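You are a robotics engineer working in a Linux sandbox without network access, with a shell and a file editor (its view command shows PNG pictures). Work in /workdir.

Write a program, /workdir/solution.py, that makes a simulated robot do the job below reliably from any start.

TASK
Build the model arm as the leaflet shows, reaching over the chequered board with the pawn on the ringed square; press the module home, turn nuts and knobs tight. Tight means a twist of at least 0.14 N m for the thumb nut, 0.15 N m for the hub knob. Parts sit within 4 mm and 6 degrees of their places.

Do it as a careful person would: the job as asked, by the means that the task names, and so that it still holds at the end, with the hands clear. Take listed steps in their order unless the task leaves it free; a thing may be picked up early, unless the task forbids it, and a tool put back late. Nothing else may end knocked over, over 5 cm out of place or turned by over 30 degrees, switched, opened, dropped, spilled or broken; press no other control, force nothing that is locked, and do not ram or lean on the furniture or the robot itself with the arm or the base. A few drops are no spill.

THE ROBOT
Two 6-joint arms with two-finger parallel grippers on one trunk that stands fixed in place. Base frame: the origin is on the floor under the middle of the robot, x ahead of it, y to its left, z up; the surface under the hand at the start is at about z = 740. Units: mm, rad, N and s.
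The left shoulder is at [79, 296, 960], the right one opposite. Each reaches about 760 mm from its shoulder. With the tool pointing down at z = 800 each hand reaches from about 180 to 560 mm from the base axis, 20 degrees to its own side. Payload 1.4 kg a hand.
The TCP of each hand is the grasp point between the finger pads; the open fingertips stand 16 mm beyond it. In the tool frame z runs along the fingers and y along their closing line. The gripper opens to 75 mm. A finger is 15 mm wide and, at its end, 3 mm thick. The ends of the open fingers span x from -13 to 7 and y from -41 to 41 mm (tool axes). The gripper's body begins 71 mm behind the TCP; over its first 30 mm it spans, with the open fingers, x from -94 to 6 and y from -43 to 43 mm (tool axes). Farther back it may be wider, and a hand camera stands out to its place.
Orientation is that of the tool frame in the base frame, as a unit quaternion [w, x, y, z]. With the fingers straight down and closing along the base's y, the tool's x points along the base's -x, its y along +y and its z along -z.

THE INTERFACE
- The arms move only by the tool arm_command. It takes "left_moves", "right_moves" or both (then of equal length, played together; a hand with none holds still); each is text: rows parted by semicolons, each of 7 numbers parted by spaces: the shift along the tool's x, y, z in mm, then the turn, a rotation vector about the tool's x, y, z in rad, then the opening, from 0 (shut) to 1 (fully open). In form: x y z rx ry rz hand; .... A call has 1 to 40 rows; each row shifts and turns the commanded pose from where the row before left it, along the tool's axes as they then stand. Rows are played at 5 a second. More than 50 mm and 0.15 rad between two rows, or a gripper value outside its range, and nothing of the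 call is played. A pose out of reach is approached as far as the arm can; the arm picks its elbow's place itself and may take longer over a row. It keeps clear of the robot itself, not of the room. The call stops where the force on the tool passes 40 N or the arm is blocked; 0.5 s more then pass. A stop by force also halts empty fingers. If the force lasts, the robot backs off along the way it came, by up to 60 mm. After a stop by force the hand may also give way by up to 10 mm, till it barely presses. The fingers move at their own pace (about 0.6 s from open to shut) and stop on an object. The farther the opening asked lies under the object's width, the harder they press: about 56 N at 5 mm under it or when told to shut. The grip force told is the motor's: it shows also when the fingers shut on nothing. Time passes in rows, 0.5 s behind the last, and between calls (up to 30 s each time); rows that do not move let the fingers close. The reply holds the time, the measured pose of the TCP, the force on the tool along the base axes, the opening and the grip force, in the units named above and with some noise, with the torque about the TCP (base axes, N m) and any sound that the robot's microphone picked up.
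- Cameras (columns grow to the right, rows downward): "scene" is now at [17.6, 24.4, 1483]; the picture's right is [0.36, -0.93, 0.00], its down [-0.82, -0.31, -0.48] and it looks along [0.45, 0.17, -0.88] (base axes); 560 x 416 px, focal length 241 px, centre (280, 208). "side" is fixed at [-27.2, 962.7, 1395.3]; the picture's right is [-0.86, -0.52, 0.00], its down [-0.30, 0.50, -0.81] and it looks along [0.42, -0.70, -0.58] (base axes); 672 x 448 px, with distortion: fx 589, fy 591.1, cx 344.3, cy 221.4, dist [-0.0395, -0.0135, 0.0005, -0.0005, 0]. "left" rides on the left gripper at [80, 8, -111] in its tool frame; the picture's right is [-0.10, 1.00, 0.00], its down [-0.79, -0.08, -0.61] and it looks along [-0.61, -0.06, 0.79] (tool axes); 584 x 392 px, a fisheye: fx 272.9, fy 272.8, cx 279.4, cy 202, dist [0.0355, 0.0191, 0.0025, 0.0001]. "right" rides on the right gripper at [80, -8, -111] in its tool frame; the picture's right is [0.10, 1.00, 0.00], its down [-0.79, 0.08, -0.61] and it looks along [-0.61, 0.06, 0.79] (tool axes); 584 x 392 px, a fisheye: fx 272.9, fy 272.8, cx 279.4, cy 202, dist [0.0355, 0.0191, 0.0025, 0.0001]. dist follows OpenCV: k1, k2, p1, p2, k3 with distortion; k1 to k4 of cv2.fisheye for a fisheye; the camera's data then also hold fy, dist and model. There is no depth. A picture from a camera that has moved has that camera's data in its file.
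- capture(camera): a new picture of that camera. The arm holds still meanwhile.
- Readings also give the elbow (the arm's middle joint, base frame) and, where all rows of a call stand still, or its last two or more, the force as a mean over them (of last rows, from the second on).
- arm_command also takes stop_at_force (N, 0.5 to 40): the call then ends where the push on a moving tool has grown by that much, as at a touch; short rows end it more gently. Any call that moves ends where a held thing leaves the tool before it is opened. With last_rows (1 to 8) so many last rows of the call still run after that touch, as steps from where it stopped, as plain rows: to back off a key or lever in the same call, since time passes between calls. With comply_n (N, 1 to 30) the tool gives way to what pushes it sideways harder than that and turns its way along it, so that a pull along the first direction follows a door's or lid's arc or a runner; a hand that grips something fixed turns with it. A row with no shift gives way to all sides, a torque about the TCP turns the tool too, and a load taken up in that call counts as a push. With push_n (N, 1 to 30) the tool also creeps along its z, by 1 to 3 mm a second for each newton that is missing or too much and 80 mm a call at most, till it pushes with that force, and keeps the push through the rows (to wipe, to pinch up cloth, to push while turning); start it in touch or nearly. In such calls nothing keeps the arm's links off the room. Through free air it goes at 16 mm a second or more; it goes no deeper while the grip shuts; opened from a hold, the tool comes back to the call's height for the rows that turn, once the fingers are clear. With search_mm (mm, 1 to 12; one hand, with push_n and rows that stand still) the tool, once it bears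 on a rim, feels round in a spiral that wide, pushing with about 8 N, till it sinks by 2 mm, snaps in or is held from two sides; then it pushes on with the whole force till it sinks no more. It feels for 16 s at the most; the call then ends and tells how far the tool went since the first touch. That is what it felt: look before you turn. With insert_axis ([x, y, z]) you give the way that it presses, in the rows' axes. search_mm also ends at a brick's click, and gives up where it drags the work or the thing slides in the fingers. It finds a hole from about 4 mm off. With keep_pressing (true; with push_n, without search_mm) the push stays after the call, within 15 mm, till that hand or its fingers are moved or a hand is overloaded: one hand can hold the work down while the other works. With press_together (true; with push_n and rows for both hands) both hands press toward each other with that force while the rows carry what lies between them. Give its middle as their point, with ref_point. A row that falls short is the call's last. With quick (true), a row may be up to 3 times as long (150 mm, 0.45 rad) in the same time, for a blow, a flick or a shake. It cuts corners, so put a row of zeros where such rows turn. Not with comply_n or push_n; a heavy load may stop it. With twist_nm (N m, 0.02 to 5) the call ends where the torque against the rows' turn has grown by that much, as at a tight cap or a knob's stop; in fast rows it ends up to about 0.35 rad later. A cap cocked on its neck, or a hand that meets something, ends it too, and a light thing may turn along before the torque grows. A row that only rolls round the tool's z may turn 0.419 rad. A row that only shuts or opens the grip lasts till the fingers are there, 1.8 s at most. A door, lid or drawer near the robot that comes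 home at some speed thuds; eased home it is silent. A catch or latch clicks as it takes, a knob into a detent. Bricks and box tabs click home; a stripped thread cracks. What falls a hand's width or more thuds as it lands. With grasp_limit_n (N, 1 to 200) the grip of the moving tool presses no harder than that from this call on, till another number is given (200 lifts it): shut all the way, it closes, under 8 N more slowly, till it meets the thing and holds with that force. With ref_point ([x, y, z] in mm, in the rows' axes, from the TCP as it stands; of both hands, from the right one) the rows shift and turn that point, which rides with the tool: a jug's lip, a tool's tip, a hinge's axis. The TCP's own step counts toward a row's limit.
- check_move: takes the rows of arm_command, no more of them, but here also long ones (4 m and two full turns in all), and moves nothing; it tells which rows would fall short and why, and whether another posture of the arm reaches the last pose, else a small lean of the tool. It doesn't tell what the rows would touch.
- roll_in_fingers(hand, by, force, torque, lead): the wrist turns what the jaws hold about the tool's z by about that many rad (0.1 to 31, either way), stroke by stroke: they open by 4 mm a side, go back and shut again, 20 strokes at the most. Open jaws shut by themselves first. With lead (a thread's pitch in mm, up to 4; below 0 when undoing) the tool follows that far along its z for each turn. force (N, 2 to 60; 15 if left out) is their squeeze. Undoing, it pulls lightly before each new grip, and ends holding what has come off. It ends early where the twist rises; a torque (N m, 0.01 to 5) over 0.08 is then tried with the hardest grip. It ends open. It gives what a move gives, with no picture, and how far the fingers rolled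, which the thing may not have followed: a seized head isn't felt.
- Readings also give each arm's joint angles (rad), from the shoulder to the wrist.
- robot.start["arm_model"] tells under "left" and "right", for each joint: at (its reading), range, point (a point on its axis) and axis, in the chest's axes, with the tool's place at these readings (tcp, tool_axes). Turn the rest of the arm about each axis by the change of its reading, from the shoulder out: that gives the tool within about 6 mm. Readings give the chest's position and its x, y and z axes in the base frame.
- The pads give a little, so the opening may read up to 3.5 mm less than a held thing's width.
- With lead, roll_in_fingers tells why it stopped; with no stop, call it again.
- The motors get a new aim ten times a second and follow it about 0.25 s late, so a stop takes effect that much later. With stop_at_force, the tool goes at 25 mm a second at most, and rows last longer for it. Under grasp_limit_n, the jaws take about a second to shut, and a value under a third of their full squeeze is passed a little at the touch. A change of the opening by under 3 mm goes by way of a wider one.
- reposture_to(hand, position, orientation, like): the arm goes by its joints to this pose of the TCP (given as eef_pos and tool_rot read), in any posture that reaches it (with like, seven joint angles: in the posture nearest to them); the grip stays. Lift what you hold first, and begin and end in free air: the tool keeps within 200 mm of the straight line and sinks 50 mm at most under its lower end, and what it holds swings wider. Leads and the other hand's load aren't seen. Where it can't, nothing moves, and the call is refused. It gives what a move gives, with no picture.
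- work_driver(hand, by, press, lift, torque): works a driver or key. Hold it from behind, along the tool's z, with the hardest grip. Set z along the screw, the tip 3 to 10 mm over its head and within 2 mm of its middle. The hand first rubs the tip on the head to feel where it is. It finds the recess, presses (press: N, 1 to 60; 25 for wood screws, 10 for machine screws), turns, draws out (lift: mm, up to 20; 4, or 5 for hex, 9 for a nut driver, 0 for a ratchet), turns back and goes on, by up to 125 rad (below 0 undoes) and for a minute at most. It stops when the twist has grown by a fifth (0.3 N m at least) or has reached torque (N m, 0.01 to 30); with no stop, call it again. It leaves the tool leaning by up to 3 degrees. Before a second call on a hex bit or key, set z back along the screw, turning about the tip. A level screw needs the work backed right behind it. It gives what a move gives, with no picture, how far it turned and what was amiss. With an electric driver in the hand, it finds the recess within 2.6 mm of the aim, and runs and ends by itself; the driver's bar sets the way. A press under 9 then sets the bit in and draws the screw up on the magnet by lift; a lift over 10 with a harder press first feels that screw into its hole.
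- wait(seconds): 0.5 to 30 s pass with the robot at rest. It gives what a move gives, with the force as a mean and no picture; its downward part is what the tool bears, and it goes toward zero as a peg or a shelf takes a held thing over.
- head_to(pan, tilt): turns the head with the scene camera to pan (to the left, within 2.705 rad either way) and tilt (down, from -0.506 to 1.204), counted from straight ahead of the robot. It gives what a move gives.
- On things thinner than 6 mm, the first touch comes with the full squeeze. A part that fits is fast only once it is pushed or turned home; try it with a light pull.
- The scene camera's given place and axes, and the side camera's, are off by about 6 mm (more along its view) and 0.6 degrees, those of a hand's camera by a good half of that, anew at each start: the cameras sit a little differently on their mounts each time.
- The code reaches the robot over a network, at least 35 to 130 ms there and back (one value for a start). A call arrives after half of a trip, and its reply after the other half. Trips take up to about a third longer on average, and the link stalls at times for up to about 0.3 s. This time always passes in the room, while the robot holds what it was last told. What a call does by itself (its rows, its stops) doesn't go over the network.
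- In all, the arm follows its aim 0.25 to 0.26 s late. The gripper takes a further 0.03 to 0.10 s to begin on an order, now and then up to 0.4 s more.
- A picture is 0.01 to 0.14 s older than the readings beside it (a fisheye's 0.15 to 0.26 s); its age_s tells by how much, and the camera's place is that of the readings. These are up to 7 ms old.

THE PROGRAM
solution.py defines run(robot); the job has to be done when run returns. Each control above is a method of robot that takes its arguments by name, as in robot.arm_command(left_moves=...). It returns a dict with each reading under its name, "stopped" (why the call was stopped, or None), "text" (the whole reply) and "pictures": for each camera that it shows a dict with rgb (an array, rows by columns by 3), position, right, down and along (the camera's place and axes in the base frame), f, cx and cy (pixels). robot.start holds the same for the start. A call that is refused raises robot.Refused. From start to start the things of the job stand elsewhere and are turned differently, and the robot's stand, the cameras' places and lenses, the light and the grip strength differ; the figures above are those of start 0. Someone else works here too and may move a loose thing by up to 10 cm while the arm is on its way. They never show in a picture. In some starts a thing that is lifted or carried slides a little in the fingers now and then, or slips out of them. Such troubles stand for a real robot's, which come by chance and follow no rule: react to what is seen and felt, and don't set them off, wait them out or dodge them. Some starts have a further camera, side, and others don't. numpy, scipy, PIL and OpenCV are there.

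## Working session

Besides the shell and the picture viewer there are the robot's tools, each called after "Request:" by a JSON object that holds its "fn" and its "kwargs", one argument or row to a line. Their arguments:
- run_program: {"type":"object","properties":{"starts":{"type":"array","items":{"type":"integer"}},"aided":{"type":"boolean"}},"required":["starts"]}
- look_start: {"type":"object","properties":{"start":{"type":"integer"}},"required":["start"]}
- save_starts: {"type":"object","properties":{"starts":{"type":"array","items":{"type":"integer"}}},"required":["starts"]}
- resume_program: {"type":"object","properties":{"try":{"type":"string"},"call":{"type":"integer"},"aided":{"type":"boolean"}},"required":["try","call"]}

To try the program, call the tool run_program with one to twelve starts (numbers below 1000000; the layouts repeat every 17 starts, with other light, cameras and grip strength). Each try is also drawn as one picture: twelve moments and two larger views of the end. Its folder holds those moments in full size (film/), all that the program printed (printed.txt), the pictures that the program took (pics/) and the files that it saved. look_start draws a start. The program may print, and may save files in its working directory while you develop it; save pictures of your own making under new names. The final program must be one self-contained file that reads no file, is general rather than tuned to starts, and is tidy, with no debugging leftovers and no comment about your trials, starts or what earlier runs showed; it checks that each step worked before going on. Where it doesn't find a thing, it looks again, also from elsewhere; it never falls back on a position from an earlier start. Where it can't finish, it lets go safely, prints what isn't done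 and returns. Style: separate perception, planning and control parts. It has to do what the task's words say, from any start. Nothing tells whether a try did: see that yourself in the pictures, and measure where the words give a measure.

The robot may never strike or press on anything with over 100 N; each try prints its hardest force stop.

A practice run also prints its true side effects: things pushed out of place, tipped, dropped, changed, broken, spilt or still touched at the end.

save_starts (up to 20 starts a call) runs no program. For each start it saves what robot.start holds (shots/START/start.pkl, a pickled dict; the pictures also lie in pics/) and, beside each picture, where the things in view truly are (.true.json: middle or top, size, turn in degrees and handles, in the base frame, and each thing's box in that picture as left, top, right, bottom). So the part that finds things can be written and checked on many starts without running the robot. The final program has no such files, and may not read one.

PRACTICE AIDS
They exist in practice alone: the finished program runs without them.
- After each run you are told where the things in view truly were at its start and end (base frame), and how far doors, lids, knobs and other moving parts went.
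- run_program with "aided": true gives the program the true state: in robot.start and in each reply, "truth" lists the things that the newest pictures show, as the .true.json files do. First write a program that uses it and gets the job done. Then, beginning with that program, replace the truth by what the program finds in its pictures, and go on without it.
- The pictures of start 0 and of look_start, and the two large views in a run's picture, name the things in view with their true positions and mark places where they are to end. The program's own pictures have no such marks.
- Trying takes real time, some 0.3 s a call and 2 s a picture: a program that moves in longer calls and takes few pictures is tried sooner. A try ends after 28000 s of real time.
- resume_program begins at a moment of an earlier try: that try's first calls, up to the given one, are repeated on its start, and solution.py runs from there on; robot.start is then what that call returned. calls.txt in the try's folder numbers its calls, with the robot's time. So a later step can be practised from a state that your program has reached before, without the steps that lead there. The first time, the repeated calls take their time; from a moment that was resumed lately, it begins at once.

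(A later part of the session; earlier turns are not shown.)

View /workdir/v/a.png

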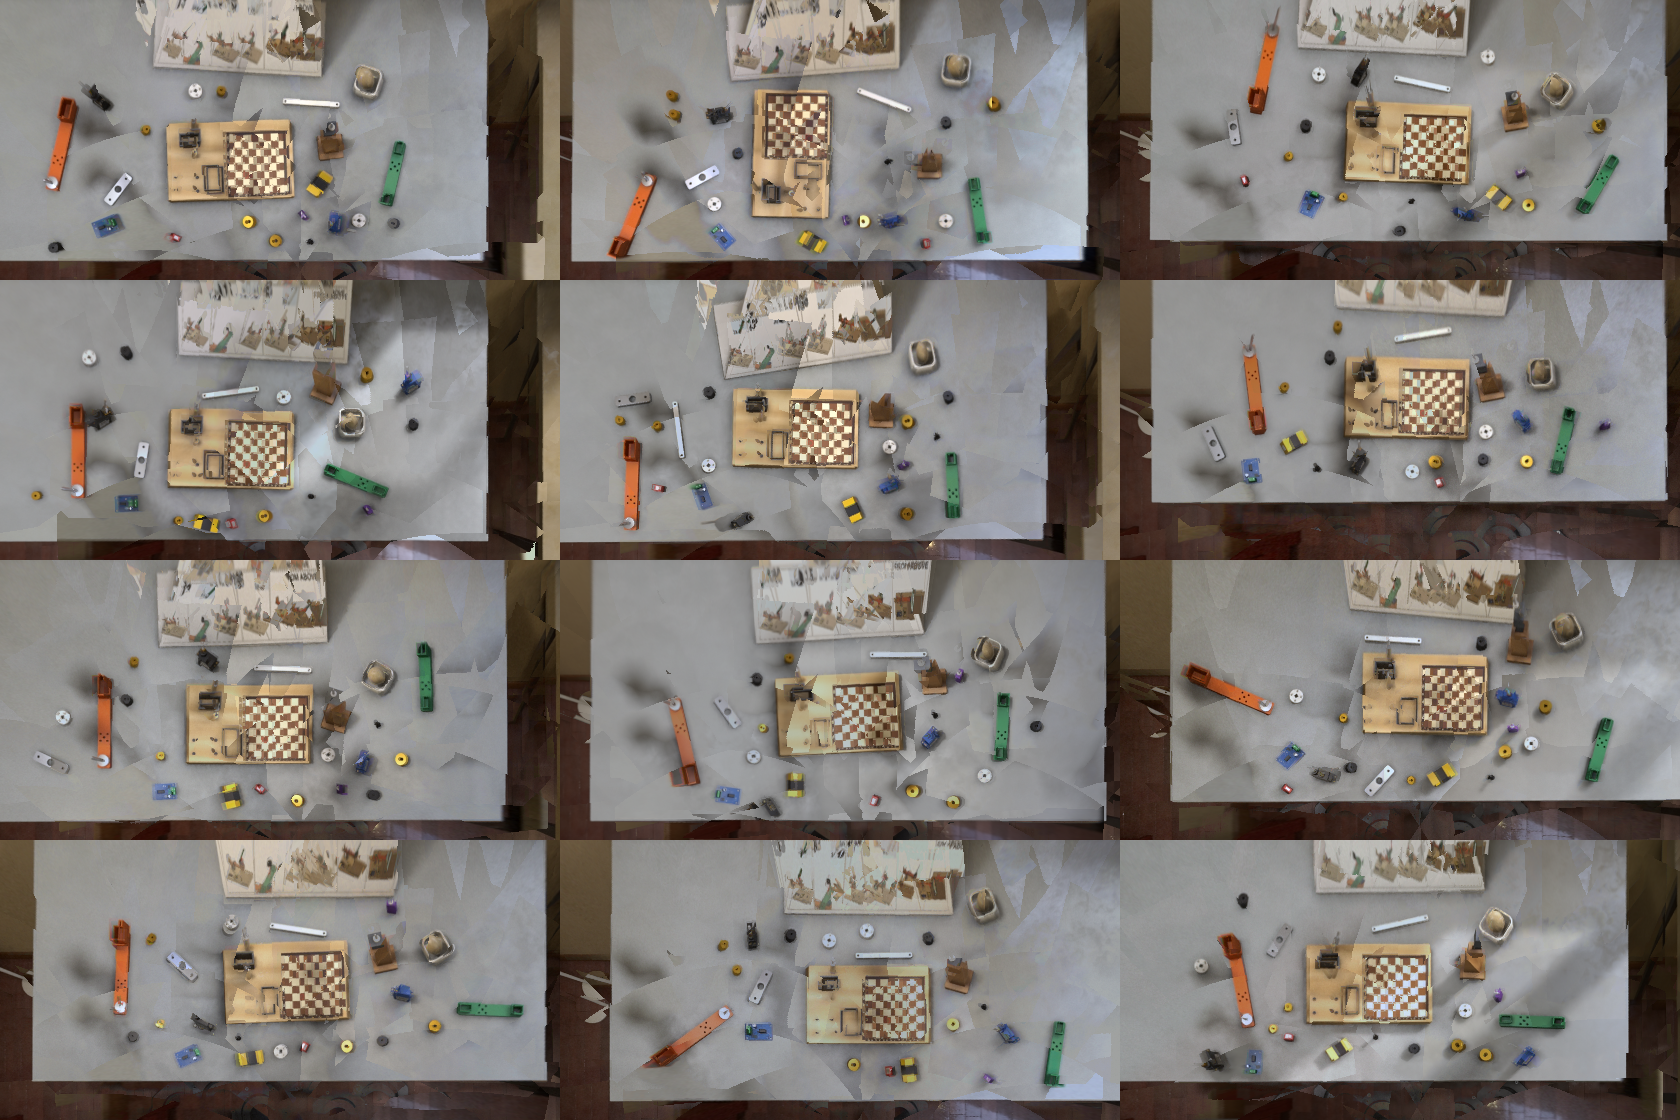

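```bash
cd /workdir; ls; wc -l src/*; cat src/a_geometry.py src/b_shapes.py
```

```text
__pycache__
calib.py
dev.py
lib0.py
mont.py
pics
rec.py
runs
shots
solution.py
src
start0
t1.py
t10.py
t11.py
t12.py
t13.py
t14.py
t15.py
t16.py
t17.py
t18.py
t19.py
t2.py
t20.py
t3.py
t4.py
t5.py
t6.py
t7.py
t8.py
t9.py
up.py
v
  126 src/a_geometry.py
  213 src/b_shapes.py
   23 src/c_hand.py
  147 src/c_kit.py
  201 src/d_vision.py
  187 src/d_x_finding.py
  159 src/e_belief.py
   79 src/f_kinematics.py
 1135 total
"""Builds the model arm kit on its chequered baseboard with a two-armed robot.

Lengths are in mm and angles in rad. A pose is a 4 x 4 matrix. The frame of a
part has its origin under the part's middle or hub, with z up.

The file has five parts: geometry, the kit, perception, planning and control.
"""
import itertools
from dataclasses import dataclass
from functools import cached_property

import cv2
import numpy as np
from scipy.optimize import linear_sum_assignment
from scipy.spatial import ConvexHull

cv2.setNumThreads(1)

# =============================================================================
# Geometry
# =============================================================================

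DEG = np.pi / 180
UP = np.array([0.0, 0.0, 1.0])


def norm(v):
    return np.linalg.norm(v, axis=-1)


def unit(v):
    v = np.asarray(v, float)
    return v / (norm(v)[..., None] + 1e-12)


def wrap(angle, period=2 * np.pi):
    return (angle + period / 2) % period - period / 2


def rotation(vector):
    return cv2.Rodrigues(np.asarray(vector, float))[0]


def rotation_vector(matrix):
    skew = np.array([matrix[2, 1] - matrix[1, 2], matrix[0, 2] - matrix[2, 0],
                     matrix[1, 0] - matrix[0, 1]]) / 2
    cosine = (np.trace(matrix[:3, :3]) - 1) / 2
    if cosine < -0.99:
        return cv2.Rodrigues(np.ascontiguousarray(matrix[:3, :3]))[0].ravel()
    return unit(skew) * np.arctan2(norm(skew), cosine)


def orthonormal(matrix):
    u, _, vt = np.linalg.svd(matrix)
    return u @ vt


def make_pose(position=(0, 0, 0), axes=None):
    pose = np.eye(4)
    pose[:3, 3] = position
    if axes is not None:
        pose[:3, :3] = axes
    return pose


def level_pose(x=0.0, y=0.0, z=0.0, yaw=0.0):
    return make_pose((x, y, z), rotation((0, 0, yaw)))


def quaternion_pose(position, quaternion):
    w, *vector = quaternion
    return make_pose(position, rotation(unit(vector) * 2 * np.arctan2(norm(vector), w)))


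def inverse(pose):
    return make_pose(-pose[:3, 3] @ pose[:3, :3], pose[:3, :3].T)


def transform(pose, points):
    return np.asarray(points, float) @ pose[:3, :3].T + pose[:3, 3]


def yaw_of(pose):
    return np.arctan2(pose[1, 0] - pose[0, 1], pose[0, 0] + pose[1, 1])


def tilt_of(pose):
    return np.arccos(np.clip(pose[2, 2], -1, 1))


def shifted(pose, shift):
    return make_pose(pose[:3, 3] + shift, pose[:3, :3])


def raised(pose, height):
    return shifted(pose, UP * height)


def turned(pose, vector, pivot):
    """The pose after a turn by a rotation vector about a point."""
    turn = rotation(vector)
    return make_pose(pivot - turn @ pivot, turn) @ pose


def stepped(pose, step):
    """The pose after a shift and a turn about its own origin, both in outer axes."""
    return make_pose(pose[:3, 3] + step[:3], rotation(step[3:]) @ pose[:3, :3])


def step_between(start, end):
    return np.r_[end[:3, 3] - start[:3, 3], rotation_vector(end[:3, :3] @ start[:3, :3].T)]


def step_carrier(lever):
    """Matrix that refers a small step to a point which lies `lever` farther on."""
    x, y, z = lever
    carrier = np.eye(6)
    carrier[:3, 3:] = (0, z, -y), (-z, 0, x), (y, -x, 0)
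    return carrier


def spread(shift, turn_deg, axes=None):
    """Covariance of a step, from standard deviations along and about some axes."""
    sigma = np.r_[np.ones(3) * shift, np.ones(3) * turn_deg * DEG]
    basis = np.kron(np.eye(2), np.eye(3) if axes is None else axes[:3, :3])
    return basis @ np.diag(sigma ** 2) @ basis.T
# =============================================================================
# The kit: shapes of the parts
# =============================================================================

EDGE_SPACING = 1.6
PLANES_PER_SOLID = 14


class Shape:
    """Convex solids, with the edges by which a camera can tell where they are.

    An edge sample is a row of: point (3), tangent (3), direction to the
    brighter side or zeros (3), weight. A cone is a row of: the middles of its
    two ends (6), their radii (2), weight; its outline depends on the view.
    """

    def __init__(self, solids=(), edges=(), cones=()):
        self.solids = [np.asarray(corners, float) for corners in solids]
        self.edges = np.reshape(edges, (-1, 10))
        self.cones = np.reshape(cones, (-1, 9))

    def __add__(self, other):
        return joined([self, other])

    @cached_property
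    def planes(self):
        """For each solid the rows (n, d) such that n.x + d <= 0 inside."""
        planes = np.tile([0.0, 0.0, 0.0, -1e3], (len(self.solids), PLANES_PER_SOLID, 1))
        for rows, corners in zip(planes, self.solids):
            faces = np.unique(ConvexHull(corners).equations.round(4), axis=0)
            rows[:len(faces)] = faces
        return planes

    @cached_property
    def corners(self):
        return np.concatenate(self.solids)

    @cached_property
    def bounds(self):
        """For each solid its lowest and highest coordinates."""
        return np.reshape([(c.min(0), c.max(0)) for c in self.solids], (-1, 2, 3))

    @cached_property
    def height(self):
        return self.corners[:, 2].max()

    @cached_property
    def middle(self):
        return (self.corners.min(0) + self.corners.max(0)) / 2

    @cached_property
    def radius(self):
        return norm((self.corners - self.middle)[:, :2]).max()

    def at(self, pose):
        axes = pose[:3, :3].T
        edges, cones = self.edges, self.cones
        moved = Shape([transform(pose, corners) for corners in self.solids],
                      np.c_[transform(pose, edges[:, :3]), edges[:, 3:6] @ axes,
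                            edges[:, 6:9] @ axes, edges[:, 9]],
                      np.c_[transform(pose, cones[:, :3]), transform(pose, cones[:, 3:6]),
                            cones[:, 6:]])
        moved.planes = self.planes @ inverse(pose)
        return moved

    def edges_from(self, eye):
        """All edge samples, with the outlines that the cones show to this eye."""
        foot, top = self.cones[:, :3], self.cones[:, 3:6]
        foot_radius, top_radius, weight = self.cones[:, 6:].T
        length, axis = norm(top - foot), unit(top - foot)
        along = ((eye - foot) * axis).sum(1)
        across = eye - foot - along[:, None] * axis
        cosine = (foot_radius + (top_radius - foot_radius) * along / length) / (norm(across) + 1e-9)
        counts = np.where(np.abs(cosine) < 0.9, np.maximum(length / EDGE_SPACING - 0.37, 1), 0).astype(int)
        cone = np.repeat(np.arange(len(counts)), counts)
        share = ((np.cumsum(counts)[cone] - np.arange(len(cone))) / (counts[cone] + 1))[:, None]
        rows = [self.edges]
        for side in (-1, 1):
            sine = side * np.sqrt(np.maximum(1 - cosine ** 2, 0))
            out = cosine[:, None] * unit(across) + sine[:, None] * np.cross(axis, unit(across))
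            start = (foot + out * foot_radius[:, None])[cone]
            span = (top + out * top_radius[:, None])[cone] - start
            rows.append(np.c_[start + share * span, unit(span), 0 * span, weight[cone]])
        return np.concatenate(rows)

    def hides(self, points, eye, margin):
        """Which points the solids, grown by a margin, hide from the eye."""
        to_solid = self.bounds.mean(1) - eye
        reach = norm(self.bounds[:, 1] - self.bounds[:, 0]) / 2 + 2 * abs(margin)
        passing = (to_solid ** 2).sum(1) - (unit(points - eye) @ to_solid.T) ** 2
        point, solid = np.nonzero(passing < reach ** 2)
        planes = self.planes[solid]
        at_point = np.einsum("nkj,nj->nk", planes[..., :3], points[point]) + planes[..., 3] - margin
        at_eye = (self.planes @ np.r_[eye, 1])[solid] - margin
        crossing = at_point / (at_point - at_eye + 1e-12)
        enters = np.where(at_point > 0, np.where(at_eye > 0, 2, crossing), 0).max(1)
        leaves = np.where(at_eye > 0, crossing, 1).min(1).clip(max=1)
        return np.isin(np.arange(len(points)), point[enters < leaves])

    def clearance(self, points, enough):
        """A lower bound of the least distance of the points from the solids, up to `enough`."""
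        least = enough
        close = ((self.bounds[:, 0] < points.max(0) + enough)
                 & (self.bounds[:, 1] > points.min(0) - enough)).all(1)
        for planes, (low, high) in zip(self.planes[close], self.bounds[close]):
            near = points[((points > low - enough) & (points < high + enough)).all(1)]
            if len(near):
                least = min(least, (near @ planes[:, :3].T + planes[:, 3]).max(1).min())
        return least


def joined(shapes):
    shapes = list(shapes) or [Shape()]
    whole = Shape([corners for shape in shapes for corners in shape.solids],
                  np.concatenate([shape.edges for shape in shapes]),
                  np.concatenate([shape.cones for shape in shapes]))
    whole.planes = np.concatenate([shape.planes for shape in shapes])
    return whole


def line(start, end, weight=1.0, brighter=(0, 0, 0), spacing=EDGE_SPACING):
    start, end = np.asarray(start, float), np.asarray(end, float)
    length = norm(end - start)
    count = int(np.clip(length / spacing - 0.37, 1, 24 + length / 12.1))
    points = start + np.outer(np.arange(1, count + 1) / (count + 1), end - start)
    return Shape(edges=np.c_[points, np.tile(np.r_[unit(end - start), brighter, weight],
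                                             (count, 1))])


def circle(x, y, z, diameter, weight=1.0, outside=0):
    """A level circle; `outside` is 1 where it is brighter outside, -1 where darker."""
    count = max(10, int(np.pi * diameter / EDGE_SPACING))
    angle = np.arange(count) * 2 * np.pi / count
    out = np.c_[np.cos(angle), np.sin(angle), np.zeros(count)]
    return Shape(edges=np.c_[(x, y, z) + out * diameter / 2, np.cross(UP, out), out * outside,
                             np.full(count, weight)])


def rectangle_corners(x, y, z, length, width):
    return np.array([(x + a * length / 2, y + b * width / 2, z)
                     for a, b in ((1, 1), (-1, 1), (-1, -1), (1, -1))])


def rectangle(x, y, z, length, width, weight=1.0, outside=0, rounding=0.0):
    corners = rectangle_corners(x, y, z, length, width)
    sides = zip(corners, np.roll(corners, -1, 0))
    return joined(line(a + unit(b - a) * rounding, b - unit(b - a) * rounding, weight,
                       np.cross(unit(b - a), UP) * outside) for a, b in sides)


def block(x, y, length, width, low, high):
    """A box without edges."""
    return Shape([np.r_[rectangle_corners(x, y, low, length, width),
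                        rectangle_corners(x, y, high, length, width)]])


def box(x, y, length, width, low, high, weight=1.0, rounding=0.0):
    shape = (block(x, y, length, width, low, high)
             + rectangle(x, y, high, length, width, weight, rounding=rounding)
             + rectangle(x, y, low, length, width, weight / 2, rounding=rounding))
    if not rounding:
        shape += joined(line(corner, corner + UP * (high - low), weight)
                        for corner in rectangle_corners(x, y, low, length, width))
    return shape


def pocket(x, y, length, width, wall, low, high):
    """Four walls round an opening of this length and width."""
    outer = box(x, y, length + 2 * wall, width + 2 * wall, low, high)
    shape = Shape(edges=outer.edges) + rectangle(x, y, high, length, width)
    for side in (-1, 1):
        shape += block(x + side * (length + wall) / 2, y, wall, width + 2 * wall, low, high)
        shape += block(x, y + side * (width + wall) / 2, length + 2 * wall, wall, low, high)
    return shape


def cone(x, y, low, high, low_diameter, high_diameter, weight=1.0):
    angle = np.arange(12) * np.pi / 6
    out = np.c_[np.cos(angle), np.sin(angle), np.zeros(12)]
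    return Shape([np.r_[(x, y, low) + out * low_diameter / 2,
                        (x, y, high) + out * high_diameter / 2]],
                 cones=[x, y, low, x, y, high, low_diameter / 2, high_diameter / 2, weight])


def cylinder(x, y, diameter, low, high, weight=1.0):
    return (cone(x, y, low, high, diameter, diameter, weight)
            + circle(x, y, high, diameter, weight) + circle(x, y, low, diameter, weight / 2))


def pin(x, y, diameter, low, high, weight=1.0):
    """A cylinder with a blunt point."""
    shoulder = high - diameter / 3
    return (cone(x, y, low, shoulder, diameter, diameter, weight)
            + cone(x, y, shoulder, high, diameter, diameter / 2, weight))


def hole(x, y, z, diameter):
    return circle(x, y, z, diameter, 1.5)


def four(x, y):
    return itertools.product((-x, x), (-y, y))


def chequer(x, y, z, square):
    """The lines between the squares of a chessboard with its middle at x, y."""
    shapes = []
    for row, column in itertools.product(range(8), range(1, 8)):
        sign = 1 if (row + column) % 2 else -1
        a, b = (column - 4) * square, (row - 4) * square
        shapes.append(line((x + a, y + b, z), (x + a, y + b + square, z), 2, (sign, 0, 0), 5))
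        shapes.append(line((x + b, y + a, z), (x + b + square, y + a, z), 2, (0, sign, 0), 5))
    return joined(shapes)
```

```bash
cd /workdir; cat src/c_hand.py src/c_kit.py
```

```text
# The robot's hand, in its tool frame. A finger's cross-sections are given as z,
# x of the back edge, and y of the inner and outer face beyond half the opening.
FINGER_FRONT = 6.6
FINGER_SECTIONS = ((15.8, -7, 0.3, 3.2), (-8, -29, 0.8, 6.9), (-36, -55, 2, 18.5),
                   (-58, -92, 2.5, 22), (-72, -92, 2.5, 22))
FINGERTIP = 16.0
FULL_OPENING = 75.0


def hand_shape(opening):
    solids = [[(x, side * (opening / 2 + y), z) for z, back, *faces in pair
               for x in (FINGER_FRONT, back) for y in faces]
              for side in (-1, 1) for pair in itertools.pairwise(FINGER_SECTIONS)]
    return Shape(solids) + block(-43, 0, 102, 90, -101, -58)


def finger_outline(opening):
    """The edges of the fingers that their own camera sees against the table."""
    segments = (((-4.1, -0.8, 13), (-42.5, 2.2, -22), 1), ((6.6, 3.14, 13), (6.6, 6.17, -4), 2),
                ((6.6, 7.65, -12), (6.6, 19.3, -40), 1), ((6.6, 0.94, 15.3), (6.6, 2.14, 15.3), 6))
    apart = np.array([0, opening / 2, 0])
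    return joined(line((start + apart) * (1, side, 1), (end + apart) * (1, side, 1), weight)
                  for side in (-1, 1) for start, end, weight in segments)
@dataclass(frozen=True)
class Grip:
    """Two faces to hold a part by: their middle, the line between them and the tips' height."""
    x: float
    y: float
    across: str
    width: float
    tip: float
    cost: float = 0.0


@dataclass(eq=False)
class Kind:
    """A kind of part; `turns` is how often it looks the same in a full turn."""
    shape: Shape
    turns: int
    colours: tuple
    grips: tuple = ()


def hub_holes(z):
    return hole(0, 0, z, 5.5) + joined(hole(x, y, z, 4.6) for x, y in four(8.45, 8.45))


# A colour is a range of hue (degrees), of saturation and of brightness, with the table as grey 1.
GREY = ((-180, 360), (0, 0.2), (0.55, 9))
BLACK = ((-180, 360), (0, 0.25), (0, 0.6))
WOOD = ((15, 48), (0.3, 0.75), (0.4, 9))
YELLOW = ((36, 62), (0.4, 1), (0.4, 9))
ORANGE = ((5, 28), (0.5, 1), (0.4, 9))
RED = ((-20, 12), (0.3, 1), (0.3, 9))
PURPLE = ((255, 310), (0.25, 1), (0.2, 9))
BLUE = ((200, 240), (0.3, 1), (0.2, 9))
GREEN = ((120, 170), (0.3, 1), (0.2, 9))

ROUND = 24
SHOULDER_X, SHOULDER_Y, POST_Y = -90.15, 47.1, 33.0
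BASEBOARD = Kind(
    box(0, 0, 309.4, 189.4, 0, 17.6, 0.5) + chequer(67, -11, 18.1, 18)
    + rectangle(67, -11, 18.1, 157.6, 157.6, outside=1)
    + pocket(SHOULDER_X - 10, SHOULDER_Y, 43.3, 23.3, 2.65, 18, 37.9)
    + pocket(-42.1, -45, 33.3, 59.4, 2.75, 18, 24.4)
    + joined(cylinder(SHOULDER_X, SHOULDER_Y + y, 11.8, 18, 53)
             + pin(SHOULDER_X, SHOULDER_Y + y, 4.9, 53, 74) for y in (-POST_Y, POST_Y))
    + joined(cylinder(x - 110.2, y - 53, 7.7, 18, 22.1) + pin(x - 110.2, y - 53, 4, 22.1, 30)
             for x, y in four(26, 16)),
    1, (WOOD,))
PAWN = Kind(
    cone(0, 0, 0, 3, 13.6, 13.6) + circle(0, 0, 0.5, 13.6) + cone(0, 0, 4, 14, 10.4, 5.4)
    + cone(0, 0, 14.3, 16, 8.8, 8.8, 0.5) + cone(0, 0, 19, 22.5, 8.6, 8.6)
    + cone(0, 0, 22.5, 25, 8, 4, 0.3) + circle(0, 0, 21.8, 8.4),
    ROUND, (BLACK,), (Grip(0, 0, "y", 9, 10),))
BATTERY = Kind(
    box(0, 0, 31.8, 57.6, 0, 18.3) + joined(line((-15, y, 18.3), (15, y, 18.3)) for y in (-11.7, 11.7)),
    2, (YELLOW, BLACK), (Grip(0, 0, "x", 32, 9), Grip(0, 0, "y", 58, 9, 0.2)))
DRIVER_BOARD = Kind(
    box(0, 0, 61.7, 41.7, 0, 1.8, rounding=2) + joined(hole(x, y, 1.8, 5) for x, y in four(26, 16))
    + box(8, 0, 15.5, 7.7, 1.8, 8.4) + box(-24.3, 0, 8.8, 17.8, 1.8, 14.8)
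    + cylinder(-12, 12, 7.2, 1.8, 13.2),
    1, (BLUE, GREEN), (Grip(8, 0, "y", 8, 3), Grip(8, 0, "x", 16, 3)))
MODULE = Kind(
    box(0, 0, 21.8, 14.5, 6.5, 17.5) + box(0, 0, 22, 14.6, 0, 6.5) + rectangle(0, 0, 17.5, 14, 10),
    2, (RED,), (Grip(0, 0, "y", 15, 6), Grip(0, 0, "x", 22, 6, 0.1)))
SERVO_SHAPE = (
    box(0, 0, 39.8, 20, 0, 34.6) + box(0, 0, 53.9, 17.8, 24, 26.2) + cylinder(10, 0, 15.5, 34.6, 42.3)
    + box(10, 0, 7.8, 7.8, 42.3, 49.8) + pin(10, 0, 5, 49.8, 72, 2)
    + joined(circle(x, y, 26.2, 3.1) for x, y in four(23.6, 4.8)))
SERVO_GRIPS = (Grip(0, 0, "y", 20, 22.5), Grip(0, 0, "x", 40, 27.5, 0.3))
SHOULDER_SERVO = Kind(SERVO_SHAPE, 1, (BLACK,), SERVO_GRIPS)
ELBOW_SERVO = Kind(SERVO_SHAPE, 1, (BLUE,), SERVO_GRIPS)
CLAMP_BAR = Kind(
    box(0, 0, 24.6, 87.4, 0, 6.7, rounding=5) + hole(0, 0, 6.7, 17.1)
    + hole(0, -POST_Y, 6.7, 5.75) + hole(0, POST_Y, 6.7, 5.75),
    2, (GREY,), (Grip(0, 0, "x", 25, 1.2),))
THUMB_NUT = Kind(cylinder(0, 0, 20.4, 0, 11.4) + hole(0, 0, 11.4, 4.9),
                 ROUND, (YELLOW,), (Grip(0, 0, "y", 21, 2.5),))
HORN = Kind(
    cylinder(0, 0, 33.2, 0, 8.7) + rectangle(0, 0, 8.7, 7.75, 7.75, 3)
    + joined(pin(x, y, 4.2, 8.7, 15) for x, y in four(8.45, 8.45)),
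    4, (GREY,), (Grip(0, 0, "any", 33.5, 1.5),))
UPPER_ARM = Kind(
    box(34, 0, 220, 31, 0, 7.1, rounding=4) + pocket(119.7, 0, 43, 23, 2.7, 7.1, 26.9) + hub_holes(7.1)
    + cylinder(-57.9, 0, 29.2, 7.1, 11.2) + pin(-57.9, 0, 7.7, 11.2, 47),
    1, (ORANGE,), (Grip(0, 0, "y", 31, 1.2), Grip(18, 0, "y", 31, 1.2, 0.3)))
HUB_KNOB = Kind(cylinder(0, 0, 25.1, 0, 13.5) + hole(0, 0, 13.5, 5),
                ROUND, (BLACK,), (Grip(0, 0, "y", 25, 2.5),))
COUNTERWEIGHT = Kind(cylinder(0, 0, 29.8, 0, 14.7) + hole(0, 0, 14.7, 8.1),
                     ROUND, (YELLOW,), (Grip(0, 0, "y", 30, 2.5),))
FOREARM = Kind(
    box(19.5, 0, 162, 28.8, 0, 7.1, rounding=4) + pocket(84.9, 0, 23.4, 17.5, 2.6, 7.1, 17.3)
    + pocket(-44.9, 0, 25.8, 14.9, 2, 7.1, 16.1) + hub_holes(7.1),
    1, (GREEN,), (Grip(0, 0, "y", 29, 1.2), Grip(18, 0, "y", 29, 1.2, 0.3)))
MODEL_GRIPPER = Kind(
    box(0, 0, 27.6, 21.7, 74.1, 87.2) + box(0, 0, 20.1, 15.3, 45, 74.1) + block(0, 0, 20, 14, 0, 45)
    + cylinder(0, 0, 10.9, 87.2, 90.3) + pin(0, 0, 4, 90.3, 102),
    2, (BLACK,), (Grip(0, 0, "y", 22, 76), Grip(0, 0, "x", 28, 76)))
STAND_SHAPE = box(0, 0, 60, 60.5, 0, 4.5) + pocket(0, 0, 24.8, 18.6, 7.1, 4.5, 59)
STAND_FLOOR = 8.0
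LOADED_STAND = Kind(STAND_SHAPE + MODEL_GRIPPER.shape.at(level_pose(z=STAND_FLOOR)), 2, (WOOD,))
FINGER_SERVO = Kind(
    box(0, 0, 22.9, 11.9, 0, 22.4) + cylinder(0, 0, 10.8, 22.4, 25.4) + pin(0, 0, 3.9, 25.4, 37),
    2, (PURPLE,), (Grip(0, 0, "y", 12, 11.5), Grip(0, 0, "x", 23, 11.5, 0.1)))
PUSH_ROD = Kind(
    box(0, 0, 142, 12, 0, 6.6, rounding=3) + hole(-65, 0, 6.6, 4.8) + hole(65, 0, 6.6, 4.8),
    2, (GREY,), (Grip(0, 0, "y", 12, 1.2),))


@dataclass(eq=False)
class Step:
    """A part and its seat on an earlier one, which it first meets `entry` above the seat."""
    name: str
    kind: Kind
    base: str
    seat: np.ndarray
    entry: float
    press: float = 0.0
    twist: float = 0.0


BOARD = "baseboard"
STEPS = (
    Step("pawn", PAWN, BOARD, level_pose(40, -38, 18), 0),
    Step("battery", BATTERY, BOARD, level_pose(-42.1, -45, 18), 6.5),
    Step("driver board", DRIVER_BOARD, BOARD, level_pose(-110.2, -53, 22.1), 8),
    Step("module", MODULE, "driver board", level_pose(8, 0, 2), 6.5, press=20),
    Step("shoulder servo", SHOULDER_SERVO, BOARD, level_pose(SHOULDER_X - 10, SHOULDER_Y, 18), 20),
    Step("clamp bar", CLAMP_BAR, BOARD, level_pose(SHOULDER_X, SHOULDER_Y, 53), 21),
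    Step("first thumb nut", THUMB_NUT, BOARD, level_pose(SHOULDER_X, SHOULDER_Y + POST_Y, 60), 14,
         twist=0.14),
    Step("second thumb nut", THUMB_NUT, BOARD, level_pose(SHOULDER_X, SHOULDER_Y - POST_Y, 60), 14,
         twist=0.14),
    Step("shoulder horn", HORN, "shoulder servo", level_pose(10, 0, 42.4), 29.6),
    Step("upper arm", UPPER_ARM, "shoulder servo", level_pose(10, 0, 51.3), 20.7),
    Step("shoulder knob", HUB_KNOB, "shoulder servo", level_pose(10, 0, 58.4), 13.6, twist=0.15),
    Step("first counterweight", COUNTERWEIGHT, "upper arm", level_pose(-57.9, 0, 11.2), 35.8),
    Step("second counterweight", COUNTERWEIGHT, "upper arm", level_pose(-57.9, 0, 26.1), 20.9),
    Step("elbow servo", ELBOW_SERVO, "upper arm", level_pose(119.7, 0, 7.1), 20),
    Step("elbow horn", HORN, "elbow servo", level_pose(10, 0, 42.4), 29.6),
    Step("forearm", FOREARM, "elbow servo", level_pose(10, 0, 51.3, -90 * DEG), 20.7),
    Step("elbow knob", HUB_KNOB, "elbow servo", level_pose(10, 0, 58.4), 13.6, twist=0.15),
    Step("model gripper", MODEL_GRIPPER, "forearm", level_pose(84.9, 0, -56.8), 74.1),
    Step("finger servo", FINGER_SERVO, "forearm", level_pose(-44.9, 0, 7.1), 9),
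    Step("push rod", PUSH_ROD, "forearm", level_pose(20, 0, 33.2), 11.5),
)

LEAFLET_SHAPE = (box(149, 0, 298, 422, -3, 0, 0) + rectangle(149, 0, 0, 298, 422)).at(
    make_pose(axes=rotation((0, -64 * DEG, 0))))
```

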